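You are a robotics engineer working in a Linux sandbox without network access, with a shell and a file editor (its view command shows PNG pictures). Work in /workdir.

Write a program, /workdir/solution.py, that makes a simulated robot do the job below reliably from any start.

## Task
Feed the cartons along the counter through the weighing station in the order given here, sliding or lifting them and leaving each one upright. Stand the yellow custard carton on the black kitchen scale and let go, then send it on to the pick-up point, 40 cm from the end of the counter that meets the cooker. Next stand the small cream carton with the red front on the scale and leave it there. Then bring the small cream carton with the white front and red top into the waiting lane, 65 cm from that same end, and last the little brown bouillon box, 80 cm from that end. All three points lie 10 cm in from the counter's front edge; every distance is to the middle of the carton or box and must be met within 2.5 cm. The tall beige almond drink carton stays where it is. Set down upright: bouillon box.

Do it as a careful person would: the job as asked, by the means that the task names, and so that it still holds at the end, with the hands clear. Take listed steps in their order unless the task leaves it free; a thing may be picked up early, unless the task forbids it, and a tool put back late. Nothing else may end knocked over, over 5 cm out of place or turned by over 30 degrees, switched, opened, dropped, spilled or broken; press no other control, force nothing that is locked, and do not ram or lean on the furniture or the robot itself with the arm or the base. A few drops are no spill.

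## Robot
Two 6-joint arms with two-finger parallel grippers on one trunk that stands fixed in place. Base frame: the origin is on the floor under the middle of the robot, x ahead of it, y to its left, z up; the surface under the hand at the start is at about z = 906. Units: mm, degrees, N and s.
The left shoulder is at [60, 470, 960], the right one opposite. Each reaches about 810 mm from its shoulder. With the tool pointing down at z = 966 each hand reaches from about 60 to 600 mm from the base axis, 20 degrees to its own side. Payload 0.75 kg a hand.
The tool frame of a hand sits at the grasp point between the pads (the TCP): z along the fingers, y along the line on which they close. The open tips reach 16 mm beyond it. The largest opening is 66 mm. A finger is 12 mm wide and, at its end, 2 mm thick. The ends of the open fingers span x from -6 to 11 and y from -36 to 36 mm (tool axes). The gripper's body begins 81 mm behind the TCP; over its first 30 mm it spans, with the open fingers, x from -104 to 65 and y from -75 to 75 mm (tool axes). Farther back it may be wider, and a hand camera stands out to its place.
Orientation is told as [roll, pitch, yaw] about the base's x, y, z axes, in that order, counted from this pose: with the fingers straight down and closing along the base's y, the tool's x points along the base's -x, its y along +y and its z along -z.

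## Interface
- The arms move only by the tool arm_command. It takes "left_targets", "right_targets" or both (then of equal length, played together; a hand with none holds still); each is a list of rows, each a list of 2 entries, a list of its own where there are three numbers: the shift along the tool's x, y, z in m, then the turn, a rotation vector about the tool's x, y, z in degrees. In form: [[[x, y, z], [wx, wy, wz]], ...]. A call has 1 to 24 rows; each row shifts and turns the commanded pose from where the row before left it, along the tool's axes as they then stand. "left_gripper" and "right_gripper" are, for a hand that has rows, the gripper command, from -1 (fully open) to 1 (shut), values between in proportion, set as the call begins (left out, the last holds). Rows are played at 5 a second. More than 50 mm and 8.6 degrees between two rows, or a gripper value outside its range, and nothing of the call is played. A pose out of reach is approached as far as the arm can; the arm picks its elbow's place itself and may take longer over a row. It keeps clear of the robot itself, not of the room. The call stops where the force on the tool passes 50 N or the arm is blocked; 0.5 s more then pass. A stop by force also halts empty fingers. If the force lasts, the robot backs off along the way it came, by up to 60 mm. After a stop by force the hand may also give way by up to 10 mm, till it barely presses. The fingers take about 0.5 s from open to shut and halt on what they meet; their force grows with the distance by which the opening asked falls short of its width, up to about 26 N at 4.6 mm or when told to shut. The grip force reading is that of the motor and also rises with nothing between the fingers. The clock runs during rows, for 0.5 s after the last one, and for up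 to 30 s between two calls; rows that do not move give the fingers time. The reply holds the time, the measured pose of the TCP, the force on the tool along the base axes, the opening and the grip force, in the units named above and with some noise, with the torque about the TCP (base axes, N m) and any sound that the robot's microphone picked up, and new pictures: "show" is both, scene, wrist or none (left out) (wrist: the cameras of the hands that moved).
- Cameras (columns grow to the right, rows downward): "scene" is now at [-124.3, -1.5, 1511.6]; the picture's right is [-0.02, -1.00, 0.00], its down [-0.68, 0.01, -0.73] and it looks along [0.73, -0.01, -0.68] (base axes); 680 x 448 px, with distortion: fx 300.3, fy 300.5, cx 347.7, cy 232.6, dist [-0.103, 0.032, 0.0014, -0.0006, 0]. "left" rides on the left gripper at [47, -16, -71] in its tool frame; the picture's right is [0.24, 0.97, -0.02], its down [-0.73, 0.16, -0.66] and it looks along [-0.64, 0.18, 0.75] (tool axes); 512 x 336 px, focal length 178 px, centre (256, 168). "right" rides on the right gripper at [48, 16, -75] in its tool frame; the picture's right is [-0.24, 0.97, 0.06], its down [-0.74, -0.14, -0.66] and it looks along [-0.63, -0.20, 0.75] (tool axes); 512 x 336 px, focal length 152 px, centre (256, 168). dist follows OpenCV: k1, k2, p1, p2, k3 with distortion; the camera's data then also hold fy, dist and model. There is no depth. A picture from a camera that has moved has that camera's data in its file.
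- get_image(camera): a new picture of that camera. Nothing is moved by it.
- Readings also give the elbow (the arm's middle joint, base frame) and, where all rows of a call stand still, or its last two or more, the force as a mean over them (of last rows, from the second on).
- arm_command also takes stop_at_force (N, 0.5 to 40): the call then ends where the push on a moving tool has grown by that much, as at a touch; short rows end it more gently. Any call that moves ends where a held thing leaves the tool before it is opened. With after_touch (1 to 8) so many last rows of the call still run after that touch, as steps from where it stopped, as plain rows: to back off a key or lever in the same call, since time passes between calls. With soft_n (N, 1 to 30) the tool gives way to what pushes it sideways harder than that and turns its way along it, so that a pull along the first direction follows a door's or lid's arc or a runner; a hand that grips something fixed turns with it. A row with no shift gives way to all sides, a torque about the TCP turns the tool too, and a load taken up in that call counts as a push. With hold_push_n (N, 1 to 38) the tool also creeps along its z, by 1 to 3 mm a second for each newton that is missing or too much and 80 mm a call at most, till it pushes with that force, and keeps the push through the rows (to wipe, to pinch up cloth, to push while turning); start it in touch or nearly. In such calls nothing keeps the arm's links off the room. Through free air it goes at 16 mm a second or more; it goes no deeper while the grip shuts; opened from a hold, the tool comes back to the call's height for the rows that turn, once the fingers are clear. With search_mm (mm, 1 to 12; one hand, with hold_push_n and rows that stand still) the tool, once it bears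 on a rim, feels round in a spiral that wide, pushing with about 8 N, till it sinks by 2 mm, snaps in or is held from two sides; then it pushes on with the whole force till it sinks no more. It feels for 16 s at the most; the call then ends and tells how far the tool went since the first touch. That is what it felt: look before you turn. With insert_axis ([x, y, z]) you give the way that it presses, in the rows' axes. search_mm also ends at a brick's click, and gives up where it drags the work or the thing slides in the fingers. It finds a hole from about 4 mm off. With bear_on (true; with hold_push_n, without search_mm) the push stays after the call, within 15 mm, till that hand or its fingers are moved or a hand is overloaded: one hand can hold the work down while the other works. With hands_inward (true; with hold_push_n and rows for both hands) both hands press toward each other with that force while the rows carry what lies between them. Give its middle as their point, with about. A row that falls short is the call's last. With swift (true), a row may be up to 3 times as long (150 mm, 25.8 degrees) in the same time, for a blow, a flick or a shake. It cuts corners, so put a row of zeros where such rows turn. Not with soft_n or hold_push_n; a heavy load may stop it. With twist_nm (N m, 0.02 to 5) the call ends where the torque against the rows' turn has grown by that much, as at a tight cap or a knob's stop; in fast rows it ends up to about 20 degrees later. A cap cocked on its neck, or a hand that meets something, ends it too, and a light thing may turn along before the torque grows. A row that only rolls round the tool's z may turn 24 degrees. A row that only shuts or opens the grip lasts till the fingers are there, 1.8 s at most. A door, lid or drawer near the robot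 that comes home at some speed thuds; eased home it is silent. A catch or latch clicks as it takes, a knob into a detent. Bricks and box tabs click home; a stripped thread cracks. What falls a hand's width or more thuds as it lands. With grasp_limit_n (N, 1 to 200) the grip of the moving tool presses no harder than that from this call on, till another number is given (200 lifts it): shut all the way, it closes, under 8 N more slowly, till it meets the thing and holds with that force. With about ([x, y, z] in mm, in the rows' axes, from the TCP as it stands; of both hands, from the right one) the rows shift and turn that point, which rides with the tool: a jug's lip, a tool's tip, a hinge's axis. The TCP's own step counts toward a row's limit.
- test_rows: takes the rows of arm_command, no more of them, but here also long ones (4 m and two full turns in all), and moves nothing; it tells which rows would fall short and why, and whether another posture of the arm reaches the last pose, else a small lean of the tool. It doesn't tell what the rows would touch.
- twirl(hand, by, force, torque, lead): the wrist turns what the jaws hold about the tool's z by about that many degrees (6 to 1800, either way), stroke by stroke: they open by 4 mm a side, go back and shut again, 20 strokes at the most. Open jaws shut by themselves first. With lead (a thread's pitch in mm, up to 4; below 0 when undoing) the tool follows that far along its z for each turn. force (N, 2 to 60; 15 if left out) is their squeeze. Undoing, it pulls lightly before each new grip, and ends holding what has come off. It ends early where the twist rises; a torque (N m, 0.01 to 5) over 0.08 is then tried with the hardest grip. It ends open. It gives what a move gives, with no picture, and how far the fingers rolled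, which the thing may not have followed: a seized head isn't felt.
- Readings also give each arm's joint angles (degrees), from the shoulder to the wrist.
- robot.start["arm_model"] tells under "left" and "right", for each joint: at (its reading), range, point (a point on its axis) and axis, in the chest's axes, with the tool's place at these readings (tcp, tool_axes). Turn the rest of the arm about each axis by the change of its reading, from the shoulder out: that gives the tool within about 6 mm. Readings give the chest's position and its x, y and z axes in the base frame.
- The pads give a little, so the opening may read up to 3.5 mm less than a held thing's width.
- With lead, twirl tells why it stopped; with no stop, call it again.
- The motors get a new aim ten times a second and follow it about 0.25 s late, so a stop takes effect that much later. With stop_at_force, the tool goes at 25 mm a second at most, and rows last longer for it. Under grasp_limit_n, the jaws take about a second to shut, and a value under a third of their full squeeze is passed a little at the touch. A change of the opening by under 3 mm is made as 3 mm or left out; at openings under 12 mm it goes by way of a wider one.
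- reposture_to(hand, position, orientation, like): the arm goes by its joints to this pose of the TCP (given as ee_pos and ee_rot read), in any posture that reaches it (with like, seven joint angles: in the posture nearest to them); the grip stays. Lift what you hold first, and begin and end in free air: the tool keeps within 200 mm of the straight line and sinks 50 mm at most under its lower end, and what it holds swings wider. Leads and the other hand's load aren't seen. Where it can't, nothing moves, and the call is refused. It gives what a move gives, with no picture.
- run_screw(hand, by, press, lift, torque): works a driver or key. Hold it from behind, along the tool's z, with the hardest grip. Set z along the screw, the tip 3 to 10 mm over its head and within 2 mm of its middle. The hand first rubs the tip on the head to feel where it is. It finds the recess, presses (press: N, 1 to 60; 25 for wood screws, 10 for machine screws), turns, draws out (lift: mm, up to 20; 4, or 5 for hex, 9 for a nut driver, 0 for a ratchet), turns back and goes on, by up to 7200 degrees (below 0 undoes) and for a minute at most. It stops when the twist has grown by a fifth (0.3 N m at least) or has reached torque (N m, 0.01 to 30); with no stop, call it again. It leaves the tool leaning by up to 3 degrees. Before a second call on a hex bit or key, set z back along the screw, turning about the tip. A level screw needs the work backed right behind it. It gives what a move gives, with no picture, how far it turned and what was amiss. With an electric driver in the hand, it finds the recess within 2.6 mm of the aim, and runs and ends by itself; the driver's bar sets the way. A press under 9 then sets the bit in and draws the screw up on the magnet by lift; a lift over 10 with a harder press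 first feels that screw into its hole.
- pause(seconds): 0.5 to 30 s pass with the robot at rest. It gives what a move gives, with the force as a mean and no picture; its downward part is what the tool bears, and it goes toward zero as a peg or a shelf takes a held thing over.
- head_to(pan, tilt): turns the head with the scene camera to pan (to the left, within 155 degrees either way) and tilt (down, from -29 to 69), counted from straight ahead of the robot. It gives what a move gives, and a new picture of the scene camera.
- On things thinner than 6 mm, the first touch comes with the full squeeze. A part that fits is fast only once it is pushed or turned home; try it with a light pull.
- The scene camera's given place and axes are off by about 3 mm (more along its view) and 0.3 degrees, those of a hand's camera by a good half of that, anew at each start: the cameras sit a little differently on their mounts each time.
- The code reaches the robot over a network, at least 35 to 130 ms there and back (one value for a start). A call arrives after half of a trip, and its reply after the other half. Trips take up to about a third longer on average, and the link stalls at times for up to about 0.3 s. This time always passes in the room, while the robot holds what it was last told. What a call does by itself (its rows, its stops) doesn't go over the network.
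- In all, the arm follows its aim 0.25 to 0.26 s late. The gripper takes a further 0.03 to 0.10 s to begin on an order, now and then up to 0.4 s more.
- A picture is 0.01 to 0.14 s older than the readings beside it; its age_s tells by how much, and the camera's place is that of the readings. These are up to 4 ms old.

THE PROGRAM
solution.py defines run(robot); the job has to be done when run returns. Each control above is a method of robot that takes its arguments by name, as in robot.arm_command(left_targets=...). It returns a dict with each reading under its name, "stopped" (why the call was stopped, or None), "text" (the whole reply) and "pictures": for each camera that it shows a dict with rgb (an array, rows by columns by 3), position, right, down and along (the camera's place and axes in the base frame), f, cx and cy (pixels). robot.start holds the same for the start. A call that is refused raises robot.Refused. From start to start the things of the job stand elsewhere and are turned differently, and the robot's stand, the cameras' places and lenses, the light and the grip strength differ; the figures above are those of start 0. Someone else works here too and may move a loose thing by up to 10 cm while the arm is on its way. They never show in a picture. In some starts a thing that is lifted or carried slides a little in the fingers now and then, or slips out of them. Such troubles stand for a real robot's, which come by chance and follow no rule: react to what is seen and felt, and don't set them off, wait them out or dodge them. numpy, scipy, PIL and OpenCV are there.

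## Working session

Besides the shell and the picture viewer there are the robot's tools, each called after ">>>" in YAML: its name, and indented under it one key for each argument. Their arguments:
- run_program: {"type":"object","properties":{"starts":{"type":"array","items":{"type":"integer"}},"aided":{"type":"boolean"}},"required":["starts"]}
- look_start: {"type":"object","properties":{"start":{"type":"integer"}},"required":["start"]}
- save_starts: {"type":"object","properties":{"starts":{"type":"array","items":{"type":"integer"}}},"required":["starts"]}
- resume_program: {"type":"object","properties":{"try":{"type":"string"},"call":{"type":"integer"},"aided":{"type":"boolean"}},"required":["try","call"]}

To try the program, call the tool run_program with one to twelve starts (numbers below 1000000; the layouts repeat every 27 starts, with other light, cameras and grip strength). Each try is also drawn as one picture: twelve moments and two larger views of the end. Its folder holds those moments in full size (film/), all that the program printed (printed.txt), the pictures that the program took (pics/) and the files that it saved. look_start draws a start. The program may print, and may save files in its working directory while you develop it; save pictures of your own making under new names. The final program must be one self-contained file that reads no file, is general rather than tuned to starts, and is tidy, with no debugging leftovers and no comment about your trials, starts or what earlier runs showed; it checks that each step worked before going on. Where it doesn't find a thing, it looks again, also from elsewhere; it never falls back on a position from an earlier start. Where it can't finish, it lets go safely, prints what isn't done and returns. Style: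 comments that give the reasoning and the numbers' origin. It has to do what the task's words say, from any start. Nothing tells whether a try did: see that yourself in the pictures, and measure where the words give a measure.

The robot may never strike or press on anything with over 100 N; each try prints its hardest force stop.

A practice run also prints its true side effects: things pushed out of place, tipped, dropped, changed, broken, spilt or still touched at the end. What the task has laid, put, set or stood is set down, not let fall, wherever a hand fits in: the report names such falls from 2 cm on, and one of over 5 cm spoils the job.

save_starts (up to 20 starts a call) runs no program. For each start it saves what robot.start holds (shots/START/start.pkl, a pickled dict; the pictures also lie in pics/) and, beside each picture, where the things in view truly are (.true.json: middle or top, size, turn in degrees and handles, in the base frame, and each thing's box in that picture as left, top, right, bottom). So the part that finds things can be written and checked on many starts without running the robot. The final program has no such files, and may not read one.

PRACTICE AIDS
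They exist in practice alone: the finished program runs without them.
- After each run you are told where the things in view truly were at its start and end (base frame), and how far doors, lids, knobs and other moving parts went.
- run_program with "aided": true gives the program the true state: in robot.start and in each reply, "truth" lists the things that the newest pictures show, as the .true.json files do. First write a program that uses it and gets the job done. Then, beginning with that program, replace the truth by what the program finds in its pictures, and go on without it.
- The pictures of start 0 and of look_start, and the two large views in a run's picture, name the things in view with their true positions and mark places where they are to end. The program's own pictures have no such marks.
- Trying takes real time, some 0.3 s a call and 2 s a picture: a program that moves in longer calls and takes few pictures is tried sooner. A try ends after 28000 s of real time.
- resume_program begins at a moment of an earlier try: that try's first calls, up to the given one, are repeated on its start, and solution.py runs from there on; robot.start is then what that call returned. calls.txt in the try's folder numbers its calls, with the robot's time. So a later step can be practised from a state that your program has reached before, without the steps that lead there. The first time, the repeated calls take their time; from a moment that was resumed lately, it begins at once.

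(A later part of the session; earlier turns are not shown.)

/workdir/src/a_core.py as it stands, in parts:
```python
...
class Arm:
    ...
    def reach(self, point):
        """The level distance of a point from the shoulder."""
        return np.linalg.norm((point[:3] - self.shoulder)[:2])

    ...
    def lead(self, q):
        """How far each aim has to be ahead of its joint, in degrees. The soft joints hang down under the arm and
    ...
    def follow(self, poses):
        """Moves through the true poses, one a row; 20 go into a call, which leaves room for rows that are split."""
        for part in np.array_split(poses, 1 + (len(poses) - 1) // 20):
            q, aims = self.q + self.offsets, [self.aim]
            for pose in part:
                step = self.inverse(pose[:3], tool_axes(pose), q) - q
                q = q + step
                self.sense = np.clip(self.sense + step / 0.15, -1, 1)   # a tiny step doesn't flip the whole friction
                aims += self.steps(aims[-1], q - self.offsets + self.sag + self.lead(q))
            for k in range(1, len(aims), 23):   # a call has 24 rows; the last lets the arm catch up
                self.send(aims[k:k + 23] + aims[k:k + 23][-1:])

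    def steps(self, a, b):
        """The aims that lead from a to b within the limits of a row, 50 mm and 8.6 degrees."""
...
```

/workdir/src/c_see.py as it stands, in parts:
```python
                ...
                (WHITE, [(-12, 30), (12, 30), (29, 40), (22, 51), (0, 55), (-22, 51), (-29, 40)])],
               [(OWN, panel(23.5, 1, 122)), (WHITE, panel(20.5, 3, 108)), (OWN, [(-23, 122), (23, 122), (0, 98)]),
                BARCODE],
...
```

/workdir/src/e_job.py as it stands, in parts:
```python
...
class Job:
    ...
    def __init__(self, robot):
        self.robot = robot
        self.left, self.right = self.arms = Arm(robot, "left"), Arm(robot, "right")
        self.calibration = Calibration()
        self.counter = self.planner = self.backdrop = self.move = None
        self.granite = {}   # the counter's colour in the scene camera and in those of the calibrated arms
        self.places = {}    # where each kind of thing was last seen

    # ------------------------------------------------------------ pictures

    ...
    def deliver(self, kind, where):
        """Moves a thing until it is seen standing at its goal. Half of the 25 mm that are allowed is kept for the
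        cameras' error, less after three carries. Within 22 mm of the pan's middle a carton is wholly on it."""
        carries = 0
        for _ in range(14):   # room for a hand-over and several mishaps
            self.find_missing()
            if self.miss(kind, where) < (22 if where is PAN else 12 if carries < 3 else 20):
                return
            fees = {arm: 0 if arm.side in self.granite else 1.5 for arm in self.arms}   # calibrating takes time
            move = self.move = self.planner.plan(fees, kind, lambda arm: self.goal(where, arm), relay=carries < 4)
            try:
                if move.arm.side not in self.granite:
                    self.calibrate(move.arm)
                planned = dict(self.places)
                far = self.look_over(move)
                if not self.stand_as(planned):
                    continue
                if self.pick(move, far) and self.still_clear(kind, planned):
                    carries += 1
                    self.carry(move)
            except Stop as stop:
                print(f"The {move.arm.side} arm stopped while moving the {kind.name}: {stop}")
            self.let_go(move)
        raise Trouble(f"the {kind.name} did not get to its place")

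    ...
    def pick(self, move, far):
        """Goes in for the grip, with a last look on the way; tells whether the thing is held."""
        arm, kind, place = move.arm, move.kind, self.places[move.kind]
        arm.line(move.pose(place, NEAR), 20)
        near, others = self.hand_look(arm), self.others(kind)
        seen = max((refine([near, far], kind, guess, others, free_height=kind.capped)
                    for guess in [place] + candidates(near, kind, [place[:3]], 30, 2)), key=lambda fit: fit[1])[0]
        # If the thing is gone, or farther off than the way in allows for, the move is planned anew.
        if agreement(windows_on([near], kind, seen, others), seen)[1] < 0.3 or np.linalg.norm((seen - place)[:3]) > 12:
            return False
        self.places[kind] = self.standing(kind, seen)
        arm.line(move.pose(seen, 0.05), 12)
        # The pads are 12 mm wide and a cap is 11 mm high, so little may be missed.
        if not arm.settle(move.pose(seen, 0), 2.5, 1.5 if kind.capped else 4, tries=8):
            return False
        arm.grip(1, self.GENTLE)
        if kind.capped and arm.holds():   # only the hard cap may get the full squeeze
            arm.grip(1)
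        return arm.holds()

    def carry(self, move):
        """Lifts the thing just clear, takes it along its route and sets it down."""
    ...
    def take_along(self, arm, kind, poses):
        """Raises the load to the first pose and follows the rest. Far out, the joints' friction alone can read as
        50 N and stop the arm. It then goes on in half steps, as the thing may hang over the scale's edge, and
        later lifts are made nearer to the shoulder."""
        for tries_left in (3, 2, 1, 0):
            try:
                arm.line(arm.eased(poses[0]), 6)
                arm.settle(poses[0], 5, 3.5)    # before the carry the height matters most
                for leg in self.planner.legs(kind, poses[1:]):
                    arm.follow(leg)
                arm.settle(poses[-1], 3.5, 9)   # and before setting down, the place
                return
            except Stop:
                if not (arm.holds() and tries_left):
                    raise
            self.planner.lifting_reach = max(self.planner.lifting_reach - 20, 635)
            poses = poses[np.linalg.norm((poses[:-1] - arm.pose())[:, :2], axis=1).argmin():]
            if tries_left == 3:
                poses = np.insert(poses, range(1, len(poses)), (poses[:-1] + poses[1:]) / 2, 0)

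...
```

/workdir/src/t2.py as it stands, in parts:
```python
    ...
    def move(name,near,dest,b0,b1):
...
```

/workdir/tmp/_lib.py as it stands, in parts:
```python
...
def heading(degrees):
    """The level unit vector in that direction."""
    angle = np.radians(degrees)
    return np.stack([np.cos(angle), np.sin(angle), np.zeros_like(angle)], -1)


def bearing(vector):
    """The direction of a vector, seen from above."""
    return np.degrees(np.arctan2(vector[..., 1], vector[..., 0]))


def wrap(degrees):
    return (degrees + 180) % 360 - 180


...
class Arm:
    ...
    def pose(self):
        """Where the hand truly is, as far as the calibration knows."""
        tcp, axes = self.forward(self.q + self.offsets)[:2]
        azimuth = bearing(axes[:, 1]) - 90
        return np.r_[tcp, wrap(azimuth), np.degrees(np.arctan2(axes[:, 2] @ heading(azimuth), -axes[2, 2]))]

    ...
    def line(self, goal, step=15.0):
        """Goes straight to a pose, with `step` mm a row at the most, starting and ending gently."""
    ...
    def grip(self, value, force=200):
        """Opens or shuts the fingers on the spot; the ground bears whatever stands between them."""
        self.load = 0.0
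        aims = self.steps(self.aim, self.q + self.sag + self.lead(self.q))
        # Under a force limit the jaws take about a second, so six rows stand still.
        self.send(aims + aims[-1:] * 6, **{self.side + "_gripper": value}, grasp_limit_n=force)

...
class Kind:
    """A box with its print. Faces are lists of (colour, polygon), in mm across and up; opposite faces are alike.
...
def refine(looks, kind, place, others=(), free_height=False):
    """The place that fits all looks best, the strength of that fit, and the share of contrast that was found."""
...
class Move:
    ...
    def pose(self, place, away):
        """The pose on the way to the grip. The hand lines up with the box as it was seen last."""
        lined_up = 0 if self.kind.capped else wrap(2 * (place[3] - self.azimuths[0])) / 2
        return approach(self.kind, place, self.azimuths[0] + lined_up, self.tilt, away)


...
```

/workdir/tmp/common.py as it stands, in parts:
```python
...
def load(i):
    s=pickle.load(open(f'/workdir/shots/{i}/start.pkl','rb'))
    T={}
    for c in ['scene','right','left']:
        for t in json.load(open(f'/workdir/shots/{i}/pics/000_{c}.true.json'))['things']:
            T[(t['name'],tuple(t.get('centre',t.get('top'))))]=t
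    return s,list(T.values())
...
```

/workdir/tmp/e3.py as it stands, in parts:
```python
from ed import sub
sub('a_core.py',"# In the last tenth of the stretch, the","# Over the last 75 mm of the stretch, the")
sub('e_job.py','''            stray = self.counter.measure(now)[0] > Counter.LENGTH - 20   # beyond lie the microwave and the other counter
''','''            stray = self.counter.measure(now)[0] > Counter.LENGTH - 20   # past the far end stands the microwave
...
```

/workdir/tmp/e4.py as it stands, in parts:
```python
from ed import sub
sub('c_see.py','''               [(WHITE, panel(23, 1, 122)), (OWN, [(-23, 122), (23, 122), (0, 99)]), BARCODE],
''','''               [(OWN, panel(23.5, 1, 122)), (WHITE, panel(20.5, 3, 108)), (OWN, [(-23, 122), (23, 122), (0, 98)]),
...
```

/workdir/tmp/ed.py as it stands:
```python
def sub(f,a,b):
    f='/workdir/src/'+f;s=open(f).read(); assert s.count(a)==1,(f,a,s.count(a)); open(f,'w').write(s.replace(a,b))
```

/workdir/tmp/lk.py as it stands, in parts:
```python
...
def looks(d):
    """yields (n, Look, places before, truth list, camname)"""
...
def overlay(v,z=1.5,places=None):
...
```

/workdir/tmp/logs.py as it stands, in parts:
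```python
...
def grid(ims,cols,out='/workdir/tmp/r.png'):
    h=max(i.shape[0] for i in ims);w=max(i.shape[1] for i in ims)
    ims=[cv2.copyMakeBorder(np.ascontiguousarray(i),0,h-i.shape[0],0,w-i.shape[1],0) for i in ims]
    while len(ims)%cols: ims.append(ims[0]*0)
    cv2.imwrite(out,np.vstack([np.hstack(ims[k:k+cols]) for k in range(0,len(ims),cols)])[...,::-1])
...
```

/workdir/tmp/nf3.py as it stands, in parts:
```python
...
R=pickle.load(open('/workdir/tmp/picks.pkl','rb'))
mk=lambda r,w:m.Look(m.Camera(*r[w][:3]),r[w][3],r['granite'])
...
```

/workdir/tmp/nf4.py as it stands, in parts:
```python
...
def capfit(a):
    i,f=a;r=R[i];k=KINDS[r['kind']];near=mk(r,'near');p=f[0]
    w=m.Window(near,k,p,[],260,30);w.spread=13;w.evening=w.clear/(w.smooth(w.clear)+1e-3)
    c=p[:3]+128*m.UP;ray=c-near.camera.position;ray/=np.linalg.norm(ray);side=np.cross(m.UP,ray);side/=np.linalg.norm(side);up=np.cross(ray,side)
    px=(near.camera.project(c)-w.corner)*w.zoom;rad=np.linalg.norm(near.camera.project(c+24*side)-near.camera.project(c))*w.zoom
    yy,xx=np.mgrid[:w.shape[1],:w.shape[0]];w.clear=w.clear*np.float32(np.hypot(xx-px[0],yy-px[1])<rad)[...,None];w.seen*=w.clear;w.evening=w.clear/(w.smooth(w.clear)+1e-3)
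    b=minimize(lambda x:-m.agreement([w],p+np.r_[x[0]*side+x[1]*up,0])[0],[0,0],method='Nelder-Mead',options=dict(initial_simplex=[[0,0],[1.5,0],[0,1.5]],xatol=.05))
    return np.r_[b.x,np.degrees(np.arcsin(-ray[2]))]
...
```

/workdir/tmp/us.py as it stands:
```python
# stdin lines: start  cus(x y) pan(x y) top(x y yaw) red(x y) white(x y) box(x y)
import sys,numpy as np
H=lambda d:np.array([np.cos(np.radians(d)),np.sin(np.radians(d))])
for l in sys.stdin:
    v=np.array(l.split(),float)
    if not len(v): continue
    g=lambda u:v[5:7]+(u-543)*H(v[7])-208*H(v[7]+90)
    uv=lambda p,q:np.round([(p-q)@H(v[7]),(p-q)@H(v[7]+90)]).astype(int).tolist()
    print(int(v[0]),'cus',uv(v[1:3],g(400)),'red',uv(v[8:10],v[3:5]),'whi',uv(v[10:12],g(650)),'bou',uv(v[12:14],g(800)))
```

View /workdir/tmp/r.png

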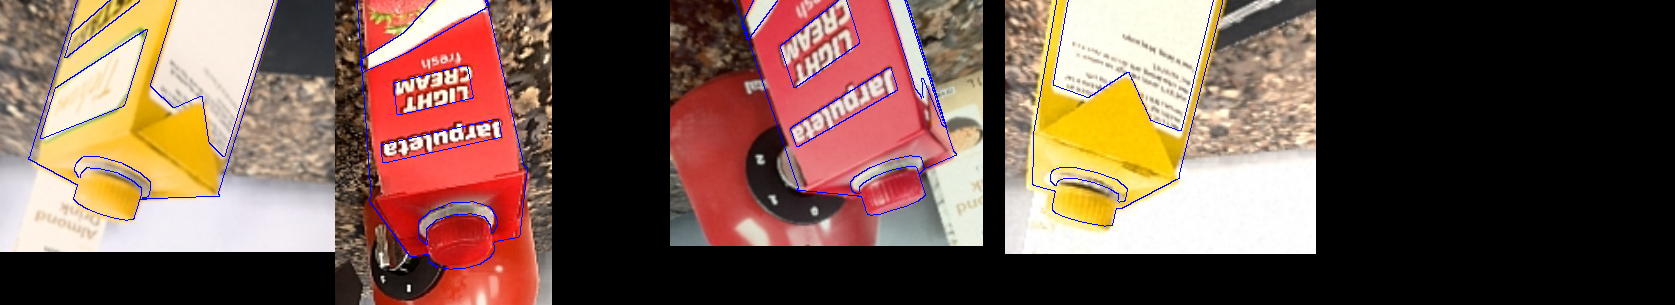

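```bash
cd /workdir/tmp && cat > nf6.py <<'EOF'
from nf4 import *
import itertools
OWN,WHITE,panel=m.OWN,m.WHITE,m.panel
def cus(w,d,hw,top,tip):
    return m.Kind("custard carton", "yellow", (w, d, 122),
               [(OWN, panel(w/2, 1, 122)), ((0.1, 0.9), panel(29, 91, 114)), ((0.5, 0), panel(29, 66, 77)),
                ((0, 0.5), [(-12, 16), (12, 16), (29, 34), (-29, 34)]),
                (WHITE, [(-12, 30), (12, 30), (29, 40), (22, 51), (0, 55), (-22, 51), (-29, 40)])],
               [(OWN, panel(d/2, 1, 122)), (WHITE, panel(hw, 3, top)), (OWN, [(-23, 122), (23, 122), (0, tip)]),m.BARCODE],
               [(OWN, panel(w/2+1, -d/2, d/2))], rounds=m.CAP, weight=6.5)
I=[i for i,r in enumerate(R) if r['kind']=='custard carton']
view=lambda r:abs(m.wrap(2*(m.bearing(r['places'][r['kind']][:3]-r['near'][1])-r['places'][r['kind']][3]-90))/2)
S=[i for i in I if view(R[i])>42]
def ev(par):
    KINDS['custard carton']=k=cus(*par);E=[]
    for i in S:
        r=R[i];p=r['places'][k.name];f=m.refine([mk(r,'near'),mk(r,'far')],k,p,[],True);d=f[0]-p;b=m.bearing(f[0][:3]-r['near'][1])
        E.append([d[:3]@m.heading(b),d[2],f[1],capfit((i,f))[1]])
    E=np.array(E);return f'{par} mean {E.mean(0)} max depth {E[:,0].max():.1f} min z {E[:,1].min():.1f} cap {E[:,3].max():.1f}'
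if __name__=='__main__':
    print([(R[i]['run'][-10:],round(view(R[i]))) for i in S])
    P=[(w,47,hw,top,tip) for w in (70,72) for hw in(19.5,20.5) for top,tip in((107,96),(106,95),(107,94))]
    print('\n'.join(mp.Pool(2).map(ev,P)))
EOF
time python3 nf6.py
```

```text
[('20_start17', 66), ('20_start17', 43), ('20_start45', 56), ('24_start67', 68), ('24_start67', 71), ('24_start67', 78), ('24_start67', 57), ('24_start67', 58)]
(70, 47, 19.5, 107, 96) mean [ 2.6 -0.4 42.1  0.6] max depth 8.1 min z -3.3 cap 1.2
(70, 47, 19.5, 106, 95) mean [ 2.4  0.2 41.4  0.2] max depth 8.2 min z -2.5 cap 1.4
(70, 47, 19.5, 107, 94) mean [ 2.6 -0.2 41.6  0.3] max depth 7.4 min z -3.9 cap 0.9
(70, 47, 20.5, 107, 96) mean [ 3.6 -0.8 41.6  0.9] max depth 9.2 min z -4.1 cap 1.2
(70, 47, 20.5, 106, 95) mean [ 3.6 -0.6 41.1  0.6] max depth 9.8 min z -3.4 cap 1.3
(70, 47, 20.5, 107, 94) mean [ 4.5 -1.  41.1  0.8] max depth 11.9 min z -4.3 cap 1.5
(72, 47, 19.5, 107, 96) mean [ 3.2 -0.2 42.   0.3] max depth 8.2 min z -2.4 cap 1.4
(72, 47, 19.5, 106, 95) mean [ 3.7 -0.3 41.5  0.3] max depth 9.9 min z -3.1 cap 0.9
(72, 47, 19.5, 107, 94) mean [ 3.7 -0.6 41.7  0.6] max depth 8.2 min z -3.8 cap 1.2
(72, 47, 20.5, 107, 96) mean [ 5.3 -1.5 41.7  1.1] max depth 9.6 min z -4.9 cap 1.5
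(72, 47, 20.5, 106, 95) mean [ 4.6 -0.8 41.   0.6] max depth 9.2 min z -4.1 cap 1.3
(72, 47, 20.5, 107, 94) mean [ 5.1 -1.2 41.2  0.8] max depth 9.8 min z -4.3 cap 1.3
real	0m13.982s
user	0m26.091s
sys	0m1.187s
```

```bash
cd /workdir/tmp && cat > e5.py <<'EOF'
from ed import sub
sub('c_see.py','(WHITE, panel(20.5, 3, 108)), (OWN, [(-23, 122), (23, 122), (0, 98)])','(WHITE, panel(19.5, 3, 107)), (OWN, [(-23, 122), (23, 122), (0, 96)])')
F='e_job.py'
sub(F,'''        self.places = {}    # where each kind of thing was last seen
''','''        self.places = {}    # where each kind of thing was last seen
        self.higher = 0.0   # how much higher than it looks the cap of the carton in turn has been felt to be
''')
sub(F,'''        carries = 0
''','''        carries, self.higher = 0, 0.0
''')
sub(F,'''        arm.line(move.pose(seen, 0.05), 12)
''','''        seen[2] += self.higher
        arm.line(move.pose(seen, 0.05), 12)
''')
sub(F,'''            arm.grip(1)
''','''            arm.grip(1)
        elif kind.capped and arm.gap >= 30:   # the fingers have met the carton's top, 2 mm under their aim
            self.higher = min(self.higher + 2, 6)
''')
EOF
python3 e5.py; cd ..; sed -n '/^ 59 /,/^ 74 DEL/p' runs/024_start56/trace.txt | cut -c1-120; cat tmp/s2.py; python3 tmp/s2.py runs/024_start56 60 72 left
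```

```text
 59  pick True gap 26.0 45 0.71 [-1.4  0.3  0.3  0.6]
 60   recheck
 62    settle [ 2.1 -3.  -4.7] -> [ 3.2 -3.6  0.5] 1
 64 EXC in send Stop('stopped in row 2 (left hand): the force on the tool passed its limit at 50 N (the readings are fro
 64 EXC in follow Stop('stopped in row 2 (left hand): the force on the tool passed its limit at 50 N (the readings are f
 66    settle [-1.3 -2.2 30.5] -> [-5.   6.   1.8] 1
 70    settle [-0.1 -0.6  1.2]
 71    settle [0.3 0.3 1.9]
 74   recheck
 74 DELIVERED custa the scale 14.0
import sys,pickle,numpy as np
np.set_printoptions(precision=1,suppress=True,linewidth=220)
L=pickle.load(open(sys.argv[1]+'/log.pkl','rb'))
lo,hi=int(sys.argv[2]),int(sys.argv[3]); side=sys.argv[4]
sh=np.array([60,470 if side=='left' else -470])
n=-1
for name,kw,r in L:
    if name=='note':
        if kw=='send' and lo<=n<=hi: print('     lag',r['aims'][-1]-r['q'],'dq',r['q']-r['q0'],'rows',len(r['aims']))
        continue
    n+=1
    if lo<=n<=hi and side+'_ee_pos' in r:
        p=np.array(r[side+'_ee_pos'])
        print(n,name[:3],p,'reach %.0f'%np.linalg.norm(p[:2]-sh),np.array(r[side+'_ee_rot']),'q',np.array(r[side+'_joint angles'])[[0,1,3,4,5,6]],'F',np.array(r[side+'_wrist_force']),r[side+'_finger_gap'],r[side+'_grasp_force'],(r.get('stopped') or '')[:60])
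61 arm [ 501.4  -36.7 1065.7] reach 672 [ -0.9 -70.6 -16.5] q [ 59.9  35.6  61.5 -69.1  43.   79.6] F [-5.6  9.8 -6.2] 26.0 28.5 
     lag [-0.1 -0.8 -0.5 -0.8  0.1 -0.1] dq [-0.1 -0.  -2.9  4.2  1.1 -5. ] rows 6
62 arm [ 502.5  -37.3 1070.9] reach 673 [ -0.3 -71.3 -17.1] q [ 59.8  35.7  60.9 -69.5  43.   79.3] F [-5.6  7.4 -5.5] 26.0 28.6 
     lag [-0.1 -0.8 -0.3 -1.2 -0.1  0.3] dq [-0.   0.1 -0.7 -0.4  0.1 -0.3] rows 2
63 arm [ 516.4   46.7 1052.9] reach 622 [  2.7 -68.4 -23.8] q [ 51.6  22.3  84.9 -76.4  29.3  85.8] F [ 24.9 -33.3 -14.6] 25.8 28.5 
     lag [-0.2 -5.1 -0.1 -0.9 -0.5 -0.1] dq [ -8.2 -13.4  24.   -6.8 -13.8   6.3] rows 7
64 arm [ 516.5   52.4 1053.2] reach 619 [  2.2 -68.5 -23.7] q [ 51.   21.3  86.4 -77.4  28.2  86.7] F [-9.3 13.7 -3.4] 25.8 28.1 stopped in row 2 (left hand): the force on the tool passed i
65 arm [ 514.1   46.9 1114.4] reach 621 [ -4.9 -73.7 -17.1] q [ 51.7  18.5  82.1 -75.7  29.2  84.1] F [  4.   -1.8 -11.4] 25.8 27.7 
     lag [-0.3 -2.7 -0.7 -0.2 -0.  -0.5] dq [ 0.7 -2.8 -4.3  1.8  1.1 -2.6] rows 10
66 arm [ 510.6   55.1 1086. ] reach 613 [  0.6 -71.1 -21.9] q [ 51.6  18.5  86.  -76.9  29.3  85.6] F [ 1.2 -5.1 -1. ] 25.8 28.8 
     lag [-0.3 -0.  -0.1 -0.6 -0.3  0.2] dq [-0.1 -0.1  3.9 -1.4  0.1  1.7] rows 3
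67 arm [ 526.9   76.6 1079.6] reach 611 [ -1.1 -70.9 -22.1] q [ 47.4  17.2  89.1 -79.2  23.1  86.9] F [ 4.6 -6.3 -8.4] 25.8 27.9 
     lag [-0.5 -2.1 -0.4  0.7 -0.4 -1.3] dq [-4.2 -1.3  3.1 -2.3 -6.2  1.4] rows 6
68 arm [ 585.5   83.1 1089.3] reach 653 [ -0.5 -71.2 -25.6] q [ 40.5  23.3  77.9 -59.5  15.9  63.4] F [-13.9  11.7  -4.1] 25.8 28.6 
     lag [-0.5 -0.3 -0.9  2.6 -0.3 -3. ] dq [ -6.9   6.2 -11.2  19.9  -7.3 -23.8] rows 10
69 arm [ 634.4   81.8 1078.6] reach 693 [ -2.  -69.  -27.1] q [ 35.9  32.   64.2 -23.1  16.1  25.4] F [-18.5  15.2  -8.4] 25.8 28.7 
     lag [-0.3 -0.5 -0.4 -0.1 -0.2 -0.3] dq [ -4.7   8.7 -13.6  36.7   0.3 -38.3] rows 8
70 arm [ 682.    80.6 1077.3] reach 734 [ -0.9 -68.8 -30.5] q [32.2 42.9 45.1 -1.9 23.2  2.3] F [-27.7  17.1 -11.3] 25.8 28.9 
     lag [-0.3 -0.7 -0.2  0.  -0.4 -0.3] dq [ -3.6  10.9 -19.1  20.8   7.1 -22.7] rows 8
71 arm [ 682.2   81.2 1063. ] reach 734 [ -1.3 -69.  -30.2] q [32.2 42.8 48.1 -1.6 20.2  2.2] F [ 7.7 -5.1  4.6] 25.8 28.6 
     lag [-0.3 -0.9  0.9 -0.2 -0.6 -0.1] dq [-0.1 -0.2  3.2  0.4 -3.2 -0.2] rows 6
72 arm [ 681.9   81.  1062.5] reach 734 [ -1.6 -68.8 -29.9] q [32.1 42.8 48.1 -1.3 20.4  1.9] F [-8.6  5.6 -0.3] 66.0 0.0 
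     lag [-0.3 -0.1  1.  -0.3 -0.2 -0.2] dq [ 0.   0.  -0.1  0.   0.2  0.1] rows 7
```

```bash
cd /workdir && cat > tmp/sh.py <<'EOF'
import pickle,glob,numpy as np,sys
np.set_printoptions(precision=1,suppress=True,linewidth=220)
rows=[]
for f in sorted(sum((glob.glob(f'runs/{p}_start*/log.pkl') for p in sys.argv[2:]),[])):
    L=pickle.load(open(f,'rb'));n=-1;last=None
    for name,k,r in L:
        if name!='note': n+=1;rep=r
        elif k=='send': last=r
        elif k=='follow' and r['load']>5 and last['gap']>19 and len(last['aims'])>3:
            a=np.vstack([last['aim0'],last['aims']])[:,1];d=np.diff(a)[:-1];s=last['side']
            p=np.array(rep[s+'_ee_pos']);reach=np.hypot(p[0]-60,p[1]-(470 if s=='left' else -470))
            if d.sum()<-2: rows.append((f[5:-8],n,s[0],len(d),d[-3:].mean(),last['q'][1],reach,(last['aims'][-1]-last['q'])[1],(r['got']-r['want'])[2],np.linalg.norm(last['force'])))
for r in sorted(rows,key=lambda r:r[8])[:int(sys.argv[1])]: print(*r[:4],'rate %.1f q1 %.0f reach %.0f lag %.1f dz %.0f F %.0f'%r[4:])
A=np.array([r[4:] for r in rows]);print(len(A))
for lo,hi in((-9,-2.5),(-2.5,-2),(-2,-1.5),(-1.5,-1),(-1,0)):
    for r0,r1 in((0,600),(600,640),(640,800)):
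        B=A[(A[:,0]>=lo)&(A[:,0]<hi)&(A[:,2]>=r0)&(A[:,2]<r1)]
        if len(B): print((lo,hi),(r0,r1),len(B),'lag',B[:,3].mean().round(1),B[:,3].min().round(1),'dz',B[:,4].mean().round(1),B[:,4].min().round(1))
EOF
python3 tmp/sh.py 14 019 020 021 022 024
```

```text
024_start56 63 l 6 rate -2.2 q1 22 reach 622 lag -5.1 dz -31 F 44
024_start74 52 r 11 rate -0.3 q1 31 reach 669 lag -4.1 dz -11 F 37
024_start67 72 l 4 rate -0.7 q1 12 reach 580 lag -2.9 dz -11 F 14
019_start13 30 r 8 rate -1.2 q1 10 reach 560 lag -3.0 dz -9 F 23
019_start26 26 r 7 rate -0.1 q1 20 reach 631 lag -3.4 dz -9 F 14
021_start43 40 r 8 rate -0.1 q1 10 reach 550 lag -2.6 dz -8 F 16
024_start57 48 r 6 rate -1.6 q1 18 reach 607 lag -3.3 dz -8 F 26
024_start67 120 l 7 rate -2.1 q1 12 reach 588 lag -3.0 dz -7 F 26
019_start17 85 l 9 rate -0.0 q1 26 reach 651 lag -2.5 dz -7 F 15
019_start10 40 r 6 rate -0.1 q1 20 reach 612 lag -2.4 dz -6 F 15
021_start50 27 r 6 rate -0.1 q1 6 reach 528 lag -2.6 dz -6 F 15
021_start51 27 r 7 rate -0.1 q1 15 reach 581 lag -2.9 dz -5 F 15
024_start56 31 r 6 rate -1.0 q1 25 reach 645 lag -3.1 dz -5 F 27
024_start74 28 r 5 rate -0.3 q1 18 reach 601 lag -2.3 dz -5 F 14
75
(-2.5, -2) (0, 600) 3 lag -2.5 -3.0 dz -1.5 -7.3
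(-2.5, -2) (600, 640) 1 lag -5.1 -5.1 dz -31.3 -31.3
(-2, -1.5) (0, 600) 4 lag -2.7 -3.2 dz -0.5 -2.1
(-2, -1.5) (600, 640) 1 lag -3.3 -3.3 dz -7.6 -7.6
(-1.5, -1) (0, 600) 13 lag -2.5 -3.0 dz -0.3 -8.8
(-1.5, -1) (640, 800) 2 lag -3.0 -3.1 dz -2.7 -2.9
(-1, 0) (0, 600) 17 lag -2.7 -3.2 dz -3.2 -10.7
(-1, 0) (600, 640) 12 lag -2.7 -3.4 dz -0.2 -8.5
(-1, 0) (640, 800) 22 lag -3.0 -4.1 dz -3.1 -11.1
```

```bash
cd /workdir && python3 - <<'EOF'
import pickle,glob,numpy as np,sys
np.set_printoptions(precision=1,suppress=True,linewidth=220)
for f in sorted(glob.glob('runs/024_start*/log.pkl')):
    L=pickle.load(open(f,'rb'));n=-1
    for name,k,r in L:
        if name!='note': n+=1;rep=r
        elif k=='send': last=r
        elif k=='follow' and r['load']>5 and last['gap']>19 and len(last['aims'])>3:
            d=np.diff(np.vstack([last['aim0'],last['aims']])[:,1])[:-1];s=last['side']
            p=np.array(rep[s+'_ee_pos']);reach=np.hypot(p[0]-60,p[1]-(470 if s=='left' else -470))
            if d.min()<-1.4 or d.sum()<-5: print(f[9:-8],n,s[0],round(reach),d,'dz %.0f'%(r['got']-r['want'])[2])
EOF
```

```text
start56 29 r 668 [-1.4 -2.1 -0.5 -0.6 -0.7 -0.8 -0.9 -0.9 -0.9 -0.9 -0.9 -0.9 -0.8 -0.7 -0.7 -0.6 -0.5 -0.4 -0.2 -0.1] dz -4
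start56 31 r 645 [-0.9 -0.4 -1.  -1.1 -1.  -0.8] dz -5
start56 63 l 622 [-6.1 -2.6 -2.4 -2.3 -2.2 -2. ] dz -31
start56 65 l 621 [-2.  -2.  -0.5 -0.6 -0.5 -0.1 -0.  -0.  -0. ] dz 31
start56 67 l 611 [ 0.5 -3.  -0.9 -0.9  0.9] dz -4
start56 86 l 652 [-0.4 -0.9 -0.9 -0.8 -0.8 -0.7 -0.7 -0.6 -0.6 -0.5 -0.4 -0.4 -0.3 -0.2 -0.1 -0. ] dz -4
start56 88 l 594 [-2.2 -1.2 -1.1 -1.  -1.  -1.8 -2. ] dz -2
start56 89 l 506 [-1.8 -1.4 -1.2 -1.6 -1.7 -1.7 -1.6 -1.6] dz -2
start57 30 r 594 [-1.8  2.3  0.5] dz 3
start57 48 r 607 [-4.8 -1.6 -1.5 -1.4 -1.3 -2.1] dz -8
start57 49 r 575 [-2.1 -1.9 -1.9] dz 0
start57 50 r 473 [-1.9 -1.7 -1.7 -1.6 -1.5 -1.3 -0.9 -0.9 -1.2 -1.1] dz 2
start62 47 r 538 [-3.2 -0.9 -0.8 -0.8 -0.7 -2.3] dz -3
start62 48 r 502 [-2.4 -2.3 -2.3] dz 1
start62 49 r 386 [-2.3 -2.2 -2.2 -2.2 -2.2 -2.2 -2.  -1.9 -2.  -2.1] dz 2
start64 44 r 670 [-1.7 -1.9 -0.6 -0.7 -0.8 -0.9 -0.9 -0.9 -0.8 -0.7 -0.6 -0.5 -0.3 -0.1] dz -3
start64 46 r 673 [ 2.9  0.8  0.4 -3.  -0.7 -0.6] dz -9
start67 32 r 564 [-5.2 -2.  -1.9 -1.9 -1.8 -0.3 -0. ] dz -1
start67 120 l 588 [-5.3 -2.5 -2.3 -2.2 -2.1 -2.1 -2. ] dz -7
start67 121 l 492 [-2.2 -1.9 -1.8 -1.7 -1.7 -1.4 -1.1 -1.3 -1.6] dz -1
start74 46 r 669 [-1.9 -1.7 -0.5 -0.7 -0.8 -0.8 -0.9 -0.9 -0.9 -0.9 -0.8 -0.7 -0.7 -0.5 -0.4 -0.3 -0.1] dz -1
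start74 52 r 669 [-1.8 -0.7 -0.6 -0.5 -0.4 -0.4 -0.   0.7 -0.7 -0.1 -0.1] dz -11
start74 69 r 671 [-2.5 -1.3 -0.7 -0.8 -0.7 -0.5 -0.2] dz -3
```

```bash
cd /workdir/tmp && cat > e6.py <<'EOF'
from ed import sub
sub('a_core.py','''                aims += self.steps(aims[-1], q - self.offsets + self.sag + self.lead(q))
''','''                aim = q - self.offsets + self.sag + self.lead(q)
                # With a full carton 65 cm out, the shoulder can rise by 2 degrees a row; more is done in two rows.
                if -step[1] * self.load * self.reach(pose) > 2 * 6.5 * 650:
                    aims += self.steps(aims[-1], (aims[-1] + aim) / 2)
                aims += self.steps(aims[-1], aim)
''')
sub('e_job.py','''Far out, the joints' friction alone can read as
        50 N and stop the arm. It then goes on in half steps, as the thing may hang over the scale's edge, and
        later lifts are made nearer to the shoulder."""''','''Far out, the friction of the joints and of a
        sagging load can read as 50 N and stop the arm. It then goes on in half steps, as the thing may hang over
        the scale's edge, and later lifts are made nearer to the shoulder."""''')
EOF
python3 e6.py && cd .. && awk 'length>120{print FILENAME": "FNR": "length}' src/[a-e]_*.py; ./build.sh a_core.py b_calib.py c_see.py d_plan.py e_job.py z_dev.py
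```

```text
(no output)
```

>>> run_program:
  starts: [67,58,71,72,83]

```text
start 67: the program ran to its end; ended at 377 s after 167 calls; force stops 0; side effects: none; picture: runs/025_start67/film.png
truly, at the start (base frame, mm): custard carton middle [548.0, -96.0, 982.0], turned -100.0 degrees; kitchen scale pan top [614.0, 61.0, 933.0], turned -87.0 degrees; light cream carton middle [541.0, -228.0, 982.0], turned -128.0 degrees; light cream carton middle [490.0, -354.0, 982.0], turned 133.0 degrees; bouillon box middle [366.0, -401.0, 951.0], turned -92.0 degrees; lid middle [490.0, -354.0, 1046.0], turned 133.0 degrees; saucepan lid middle [453.0, 648.0, 1051.0], turned -2.0 degrees; lid middle [541.0, -228.0, 1046.0], turned -128.0 degrees; saucepan middle [536.0, 645.0, 984.0], turned -2.0 degrees; blender speed dial middle [583.0, -436.0, 1000.0], turned to 0.0 degrees (shut 0.0, open 120.0); lid middle [548.0, -96.0, 1046.0], turned -100.0 degrees; cooker oven dial middle [286.0, 574.0, 838.0], turned to 0.0 degrees (shut 0.0, open 260.0); blender jug middle [675.0, -463.0, 1168.0], turned -91.0 degrees; wooden spatula middle [728.0, 352.0, 1073.0], turned 165.0 degrees; blender lid middle [675.0, -438.0, 1278.0], turned -91.0 degrees; blender middle [675.0, -438.0, 990.0], turned -91.0 degrees
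truly, at the end (base frame, mm): custard carton middle [379.0, 92.0, 982.0], turned -95.0 degrees; kitchen scale pan top [614.0, 61.0, 933.0], turned -87.0 degrees; counter worktop top [585.0, -67.0, 916.0], turned -92.0 degrees; light cream carton middle [606.0, 68.0, 1000.0], turned -99.0 degrees; light cream carton middle [372.0, -160.0, 982.0], turned 162.0 degrees; bouillon box middle [367.0, -310.0, 951.0], turned -93.0 degrees; mug middle [16.0, -773.0, 963.0], turned 35.0 degrees; saucepan lid middle [453.0, 648.0, 1051.0], turned -2.0 degrees; saucepan middle [536.0, 645.0, 984.0], turned -2.0 degrees; sponge middle [-179.0, -770.0, 932.0]; cooker oven dial middle [286.0, 574.0, 838.0], turned to 0.0 degrees (shut 0.0, open 260.0); cooker front right knob middle [290.0, 691.0, 838.0], turned to 0.0 degrees (shut 0.0, open 160.0); kettle switch middle [-63.0, -957.0, 953.0], turned to 0.0 degrees (shut 0.0, open 14.0); kettle lid middle [-15.0, -1056.0, 1130.0], turned to -0.0 degrees (shut 0.0, open 82.0); cooker back right knob middle [295.0, 807.0, 838.0], turned to 0.0 degrees (shut 0.0, open 160.0); kettle middle [-43.0, -1055.0, 1029.0], turned 178.0 degrees
truly, parts that move: blender speed dial turns from 0 (shut) to 120 (open) degrees: 0 at the start, 0 to 0 on the way, 0 at the end; cooker oven dial turns from 0 (shut) to 260 (open) degrees: 0 at the start, 0 to 0 on the way, 0 at the end; cooker front right knob turns from 0 (shut) to 160 (open) degrees: 0 at the start, 0 to 0 on the way, 0 at the end; cooker back right knob turns from 0 (shut) to 160 (open) degrees: 0 at the start, 0 to 0 on the way, 0 at the end; microwave door turns from 0 (shut) to 100 (open) degrees: 0 at the start, 0 to 0 on the way, 0 at the end; kitchen scale tare button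 slides from 0 (shut) to 2 (open) mm: -0 at the start, -0 to -0 on the way, -0 at the end; top counter drawer slides from 0 (shut) to 475 (open) mm: 0 at the start, 0 to 0 on the way, 0 at the end; kettle lid turns from 0 (shut) to 82 (open) degrees: -0 at the start, -0 to -0 on the way, -0 at the end

start 58: the program ran to its end; ended at 348 s after 149 calls; force stops 0; side effects: none; picture: runs/025_start58/film.png
truly, at the start (base frame, mm): custard carton middle [514.0, -85.0, 971.0], turned -94.0 degrees; kitchen scale pan top [572.0, 99.0, 922.0], turned -86.0 degrees; counter worktop top [588.0, 27.0, 904.0], turned -84.0 degrees; light cream carton middle [505.0, -179.0, 971.0], turned -133.0 degrees; light cream carton middle [485.0, -331.0, 971.0], turned -26.0 degrees; bouillon box middle [352.0, -394.0, 940.0], turned -84.0 degrees; lid middle [485.0, -331.0, 1035.0], turned -26.0 degrees; lid middle [505.0, -179.0, 1035.0], turned -133.0 degrees; saucepan lid middle [362.0, 719.0, 1040.0], turned 6.0 degrees; lid middle [514.0, -85.0, 1035.0], turned -94.0 degrees; saucepan middle [444.0, 727.0, 973.0], turned 6.0 degrees; slotted spoon middle [623.0, 426.0, 1075.0], turned -169.0 degrees; wooden spatula middle [646.0, 475.0, 1062.0], turned 131.0 degrees; cooker oven dial middle [207.0, 623.0, 827.0], turned to 0.0 degrees (shut 0.0, open 260.0); blender speed dial middle [617.0, -249.0, 989.0], turned to 0.0 degrees (shut 0.0, open 120.0); wooden spoon middle [671.0, 388.0, 1063.0], turned -94.0 degrees
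truly, at the end (base frame, mm): custard carton middle [360.0, 151.0, 971.0], turned -83.0 degrees; kitchen scale pan top [572.0, 99.0, 922.0], turned -86.0 degrees; counter worktop top [588.0, 27.0, 904.0], turned -84.0 degrees; light cream carton middle [565.0, 97.0, 989.0], turned -125.0 degrees; light cream carton middle [390.0, -104.0, 971.0], turned 4.0 degrees; bouillon box middle [401.0, -253.0, 940.0], turned -87.0 degrees; saucepan lid middle [362.0, 719.0, 1040.0], turned 6.0 degrees; mug middle [152.0, -766.0, 952.0], turned 47.0 degrees; sponge middle [-75.0, -771.0, 921.0]; saucepan middle [444.0, 727.0, 973.0], turned 6.0 degrees; cooker oven dial middle [207.0, 623.0, 827.0], turned to 0.0 degrees (shut 0.0, open 260.0); kettle switch middle [64.0, -942.0, 942.0], turned to 0.0 degrees (shut 0.0, open 14.0); kettle lid middle [126.0, -1033.0, 1119.0], turned to -0.0 degrees (shut 0.0, open 82.0); cooker front right knob middle [195.0, 739.0, 827.0], turned to 0.0 degrees (shut 0.0, open 160.0); kettle middle [98.0, -1035.0, 1018.0], turned -174.0 degrees; top sink unit drawer middle [32.0, -887.0, 782.0], slid to 0.0 (shut 0.0, open 475.0)
truly, parts that move: cooker oven dial turns from 0 (shut) to 260 (open) degrees: 0 at the start, 0 to 0 on the way, 0 at the end; blender speed dial turns from 0 (shut) to 120 (open) degrees: 0 at the start, 0 to 0 on the way, 0 at the end; cooker front right knob turns from 0 (shut) to 160 (open) degrees: 0 at the start, 0 to 0 on the way, 0 at the end; kitchen scale tare button slides from 0 (shut) to 2 (open) mm: -0 at the start, -0 to -0 on the way, -0 at the end; cooker back right knob turns from 0 (shut) to 160 (open) degrees: 0 at the start, 0 to 0 on the way, 0 at the end; top counter drawer slides from 0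 (shut) to 475 (open) mm: 0 at the start, 0 to 0 on the way, 0 at the end; kettle lid turns from 0 (shut) to 82 (open) degrees: -0 at the start, -0 to -0 on the way, -0 at the end; top sink unit drawer slides from 0 (shut) to 475 (open) mm: 0 at the start, 0 to 0 on the way, 0 at the end

start 71: the program ran to its end; ended at 382 s after 170 calls; force stops 0; side effects: none; picture: runs/025_start71/film.png
truly, at the start (base frame, mm): custard carton middle [565.0, -127.0, 985.0], turned -88.0 degrees; kitchen scale pan top [632.0, 74.0, 936.0], turned -83.0 degrees; counter worktop top [627.0, -46.0, 918.0], turned -87.0 degrees; light cream carton middle [569.0, -230.0, 985.0], turned 27.0 degrees; light cream carton middle [546.0, -358.0, 985.0], turned 11.0 degrees; bouillon box middle [430.0, -411.0, 954.0], turned -87.0 degrees; lid middle [546.0, -358.0, 1049.0], turned 11.0 degrees; saucepan lid middle [431.0, 654.0, 1054.0], turned 3.0 degrees; lid middle [569.0, -230.0, 1049.0], turned 27.0 degrees; blender speed dial middle [621.0, -374.0, 1003.0], turned to 0.0 degrees (shut 0.0, open 120.0); saucepan middle [514.0, 659.0, 987.0], turned 3.0 degrees; lid middle [565.0, -127.0, 1049.0], turned -88.0 degrees; cooker oven dial middle [272.0, 565.0, 841.0], turned to 0.0 degrees (shut 0.0, open 260.0); blender jug middle [685.0, -446.0, 1171.0], turned -123.0 degrees; blender lid middle [699.0, -425.0, 1281.0], turned -123.0 degrees; blender middle [699.0, -425.0, 993.0], turned -123.0 degrees
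truly, at the end (base frame, mm): custard carton middle [405.0, 86.0, 985.0], turned -83.0 degrees; kitchen scale pan top [632.0, 74.0, 936.0], turned -83.0 degrees; counter worktop top [627.0, -46.0, 918.0], turned -87.0 degrees; light cream carton middle [618.0, 80.0, 1003.0], turned 54.0 degrees; light cream carton middle [421.0, -172.0, 985.0], turned 52.0 degrees; bouillon box middle [432.0, -322.0, 954.0], turned -88.0 degrees; mug middle [157.0, -809.0, 966.0], turned -31.0 degrees; saucepan lid middle [431.0, 654.0, 1054.0], turned 3.0 degrees; sponge middle [-69.0, -816.0, 935.0]; saucepan middle [514.0, 659.0, 987.0], turned 3.0 degrees; cooker oven dial middle [272.0, 565.0, 841.0], turned to 0.0 degrees (shut 0.0, open 260.0); cooker front right knob middle [265.0, 681.0, 841.0], turned to 0.0 degrees (shut 0.0, open 160.0); kettle switch middle [63.0, -992.0, 956.0], turned to 0.0 degrees (shut 0.0, open 14.0); cooker back right knob middle [259.0, 797.0, 841.0], turned to 0.0 degrees (shut 0.0, open 160.0); kettle lid middle [120.0, -1086.0, 1133.0], turned to -0.0 degrees (shut 0.0, open 82.0)
truly, parts that move: blender speed dial turns from 0 (shut) to 120 (open) degrees: 0 at the start, 0 to 0 on the way, 0 at the end; cooker oven dial turns from 0 (shut) to 260 (open) degrees: 0 at the start, 0 to 0 on the way, 0 at the end; cooker front right knob turns from 0 (shut) to 160 (open) degrees: 0 at the start, 0 to 0 on the way, 0 at the end; cooker back right knob turns from 0 (shut) to 160 (open) degrees: 0 at the start, 0 to 0 on the way, 0 at the end; kitchen scale tare button slides from 0 (shut) to 2 (open) mm: -0 at the start, -0 to -0 on the way, -0 at the end; top counter drawer slides from 0 (shut) to 475 (open) mm: 0 at the start, 0 to 0 on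 the way, 0 at the end; kettle lid turns from 0 (shut) to 82 (open) degrees: -0 at the start, -0 to -0 on the way, -0 at the end; kettle switch turns from 0 (shut) to 14 (open) degrees: 0 at the start, 0 to 0 on the way, 0 at the end

start 72: the program ran to its end; ended at 131 s after 26 calls; force stops 0; side effects: none; picture: runs/025_start72/film.png
truly, at the start (base frame, mm): custard carton middle [487.0, -136.0, 982.0], turned -99.0 degrees; kitchen scale pan top [578.0, 46.0, 934.0], turned -106.0 degrees; counter worktop top [561.0, -88.0, 916.0], turned -94.0 degrees; light cream carton middle [510.0, -228.0, 982.0], turned 103.0 degrees; light cream carton middle [451.0, -357.0, 982.0], turned 85.0 degrees; bouillon box middle [324.0, -400.0, 952.0], turned -94.0 degrees; lid middle [451.0, -357.0, 1047.0], turned 85.0 degrees; lid middle [510.0, -228.0, 1047.0], turned 103.0 degrees; saucepan lid middle [448.0, 631.0, 1051.0], turned -4.0 degrees; lid middle [487.0, -136.0, 1047.0], turned -99.0 degrees; saucepan middle [531.0, 626.0, 985.0], turned -4.0 degrees; blender jug middle [583.0, -438.0, 1168.0], turned -109.0 degrees; cooker oven dial middle [280.0, 561.0, 839.0], turned to 0.0 degrees (shut 0.0, open 260.0); blender lid middle [591.0, -414.0, 1278.0], turned -109.0 degrees; blender middle [591.0, -414.0, 991.0], turned -109.0 degrees; cooker front right knob middle [287.0, 677.0, 839.0], turned to 0.0 degrees (shut 0.0, open 160.0)
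truly, at the end (base frame, mm): custard carton middle [487.0, -136.0, 982.0], turned -99.0 degrees; kitchen scale pan top [578.0, 46.0, 934.0], turned -106.0 degrees; counter worktop top [561.0, -88.0, 916.0], turned -94.0 degrees; light cream carton middle [510.0, -228.0, 982.0], turned 103.0 degrees; light cream carton middle [451.0, -357.0, 982.0], turned 85.0 degrees; bouillon box middle [324.0, -400.0, 952.0], turned -94.0 degrees; mug middle [-71.0, -792.0, 963.0], turned 35.0 degrees; saucepan lid middle [448.0, 631.0, 1051.0], turned -4.0 degrees; saucepan middle [531.0, 626.0, 985.0], turned -4.0 degrees; cooker oven dial middle [280.0, 561.0, 839.0], turned to 0.0 degrees (shut 0.0, open 260.0); cooker front right knob middle [287.0, 677.0, 839.0], turned to 0.0 degrees (shut 0.0, open 160.0); sponge middle [-222.0, -770.0, 932.0]; cooker back right knob middle [295.0, 793.0, 839.0], turned to 0.0 degrees (shut 0.0, open 160.0); kettle switch middle [-111.0, -960.0, 954.0], turned to 0.0 degrees (shut 0.0, open 14.0); kettle lid middle [-65.0, -1061.0, 1130.0], turned to -0.0 degrees (shut 0.0, open 82.0); kettle middle [-93.0, -1058.0, 1030.0], turned 176.0 degrees
truly, parts that move: cooker oven dial turns from 0 (shut) to 260 (open) degrees: 0 at the start, 0 to 0 on the way, 0 at the end; cooker front right knob turns from 0 (shut) to 160 (open) degrees: 0 at the start, 0 to 0 on the way, 0 at the end; cooker back right knob turns from 0 (shut) to 160 (open) degrees: 0 at the start, 0 to 0 on the way, 0 at the end; kitchen scale tare button slides from 0 (shut) to 2 (open) mm: -0 at the start, -0 to -0 on the way, -0 at the end; blender speed dial turns from 0 (shut) to 120 (open) degrees: 0 at the start, 0 to 0 on the way, 0 at the end; kettle switch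 turns from 0 (shut) to 14 (open) degrees: 0 at the start, 0 to 0 on the way, 0 at the end; kettle lid turns from 0 (shut) to 82 (open) degrees: -0 at the start, -0 to -0 on the way, -0 at the end
Stopped: not found standing: red-fronted cream carton, white-fronted cream carton, bouillon box.
Not done: custard carton to the scale.
Not done: custard carton to the point 400 mm from the cooker.
Not done: red-fronted cream carton to the scale.
Not done: white-fronted cream carton to the point 650 mm from the cooker.
Not done: bouillon box to the point 800 mm from the cooker.

start 83: the program ran to its end; ended at 449 s after 174 calls; force stops 0; side effects: none; picture: runs/025_start83/film.png
truly, at the start (base frame, mm): custard carton middle [675.0, -92.0, 980.0], turned -92.0 degrees; kitchen scale pan top [693.0, 78.0, 932.0], turned -82.0 degrees; counter worktop top [632.0, -15.0, 914.0], turned -84.0 degrees; light cream carton middle [675.0, -216.0, 980.0], turned -69.0 degrees; light cream carton middle [646.0, -339.0, 980.0], turned -125.0 degrees; bouillon box middle [547.0, -410.0, 950.0], turned -84.0 degrees; saucepan lid middle [404.0, 676.0, 1049.0], turned 6.0 degrees; saucepan middle [487.0, 684.0, 983.0], turned 6.0 degrees; slotted spoon middle [660.0, 431.0, 1085.0], turned 162.0 degrees; wooden spoon middle [684.0, 374.0, 1072.0], turned -123.0 degrees; wooden spatula middle [704.0, 462.0, 1071.0], turned 102.0 degrees; cooker oven dial middle [249.0, 580.0, 837.0], turned to 0.0 degrees (shut 0.0, open 260.0); whisk middle [731.0, 442.0, 1068.0], turned 84.0 degrees; utensil crock middle [710.0, 414.0, 994.0], turned -122.0 degrees; turner middle [726.0, 360.0, 1082.0], turned -92.0 degrees; lid middle [646.0, -339.0, 1045.0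], turned -125.0 degrees
truly, at the end (base frame, mm): custard carton middle [411.0, 112.0, 980.0], turned -166.0 degrees; kitchen scale pan top [693.0, 78.0, 932.0], turned -82.0 degrees; counter worktop top [632.0, -15.0, 914.0], turned -84.0 degrees; light cream carton middle [685.0, 87.0, 998.0], turned -59.0 degrees; light cream carton middle [434.0, -144.0, 980.0], turned -97.0 degrees; bouillon box middle [446.0, -295.0, 950.0], turned -110.0 degrees; saucepan lid middle [404.0, 676.0, 1049.0], turned 6.0 degrees; sponge middle [-29.0, -815.0, 930.0]; mug middle [144.0, -875.0, 961.0], turned 41.0 degrees; saucepan middle [487.0, 684.0, 983.0], turned 6.0 degrees; cooker oven dial middle [249.0, 580.0, 837.0], turned to 0.0 degrees (shut 0.0, open 260.0); cooker front right knob middle [238.0, 696.0, 837.0], turned to 0.0 degrees (shut 0.0, open 160.0); kettle switch middle [111.0, -985.0, 952.0], turned to 0.0 degrees (shut 0.0, open 14.0); cooker back right knob middle [226.0, 812.0, 837.0], turned to 0.0 degrees (shut 0.0, open 160.0); kettle lid middle [172.0, -1076.0, 1128.0], turned to -0.0 degrees (shut 0.0, open 82.0)
truly, parts that move: cooker oven dial turns from 0 (shut) to 260 (open) degrees: 0 at the start, 0 to 0 on the way, 0 at the end; cooker front right knob turns from 0 (shut) to 160 (open) degrees: 0 at the start, 0 to 0 on the way, 0 at the end; cooker back right knob turns from 0 (shut) to 160 (open) degrees: 0 at the start, 0 to 0 on the way, 0 at the end; kitchen scale tare button slides from 0 (shut) to 2 (open) mm: -0 at the start, -0 to -0 on the way, -0 at the end; blender speed dial turns from 0 (shut) to 120 (open) degrees: 0 at the start, 0 to 0 on the way, 0 at the end; top counter drawer slides from 0 (shut) to 475 (open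) mm: 0 at the start, 0 to 0 on the way, 0 at the end; kettle lid turns from 0 (shut) to 82 (open) degrees: -0 at the start, -0 to -0 on the way, -0 at the end; kettle switch turns from 0 (shut) to 14 (open) degrees: 0 at the start, 0 to 0 on the way, 0 at the end
```

```bash
cd /workdir && cut -c1-260 runs/025_start72/trace.txt; python3 tmp/us.py <<'EOF'
67 379 92 614 61 585 -67 -92 606 68 372 -160 367 -310
58 360 151 572 99 588 27 -84 565 97 390 -104 401 -253
71 405 86 632 74 627 -46 -87 618 80 421 -172 432 -322
83 411 112 693 78 632 -15 -84 685 87 434 -144 446 -295
EOF
grep -H 'EXC\|pick False\|LOST' runs/025_start{67,58,71,83}/trace.txt | cut -c1-160
python3 - <<'EOF'
import sys;sys.path.insert(0,'tmp')
from lk import *
V=looks('runs/025_start72');print([(v['n'],v['cam'],v['counter'].corner.round().tolist(),round(v['counter'].yaw,1)) for v in V][:8])
grid([overlay(V[0],1.3),overlay([v for v in V if v['cam']=='scene'][2],1.3)],2)
EOF
```

```text
  5 search 1 sca[852 302   0 255] cus[1043  239    0   77] alm[1049  500    0   40] 9s
 16 calib right 5 level 912.6 [-0.9 -0.5  0.6  2.9 -0.3 -2.1] [ 0.4  2.1 -0.8 -0.1  0.1  0. ] [ 0.1  2.7 -5.8 -0.2  0.   0.1]
 16 search 2 sca[849 303   0 255] cus[1038  237    0   82] alm[1045  495    0   38] 35s
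 17 search 1 sca[849 303   0 255] cus[1038  237    0   82] alm[1045  495    0   38] 6s
 20   recheck
 20 search 1 sca[849 303   0 255] cus[1038  237    0   82] alm[1045  495    0   38] 6s
 24 search 2 sca[849 303   0 255] cus[1038  237    0   82] alm[1045  495    0   38] 17s
67 cus [-9, -3] red [-7, -8] whi [-7, -2] bou [-7, -1]
58 cus [-4, -6] red [1, -7] whi [3, -3] bou [2, -7]
71 cus [0, -7] red [-7, -14] whi [8, -4] bou [8, -1]
83 cus [-6, 1] red [-10, -7] whi [1, -2] bou [2, -6]
[(5, 'scene', [327.0, 919.0, 910.0], np.float64(-93.7)), (8, 'right', [327.0, 919.0, 910.0], np.float64(-93.7)), (5, 'scene', [318.0, 916.0, 913.0], np.float64(-93.7)), (17, 'scene', [318.0, 916.0, 913.0], np.float64(-93.7)), (20, 'scene', [318.0, 916.0, 913.0], np.float64(-93.7)), (23, 'scene', [318.0, 916.0, 913.0], np.float64(-93.7)), (24, 'right', [318.0, 916.0, 913.0], np.float64(-93.7))]
```

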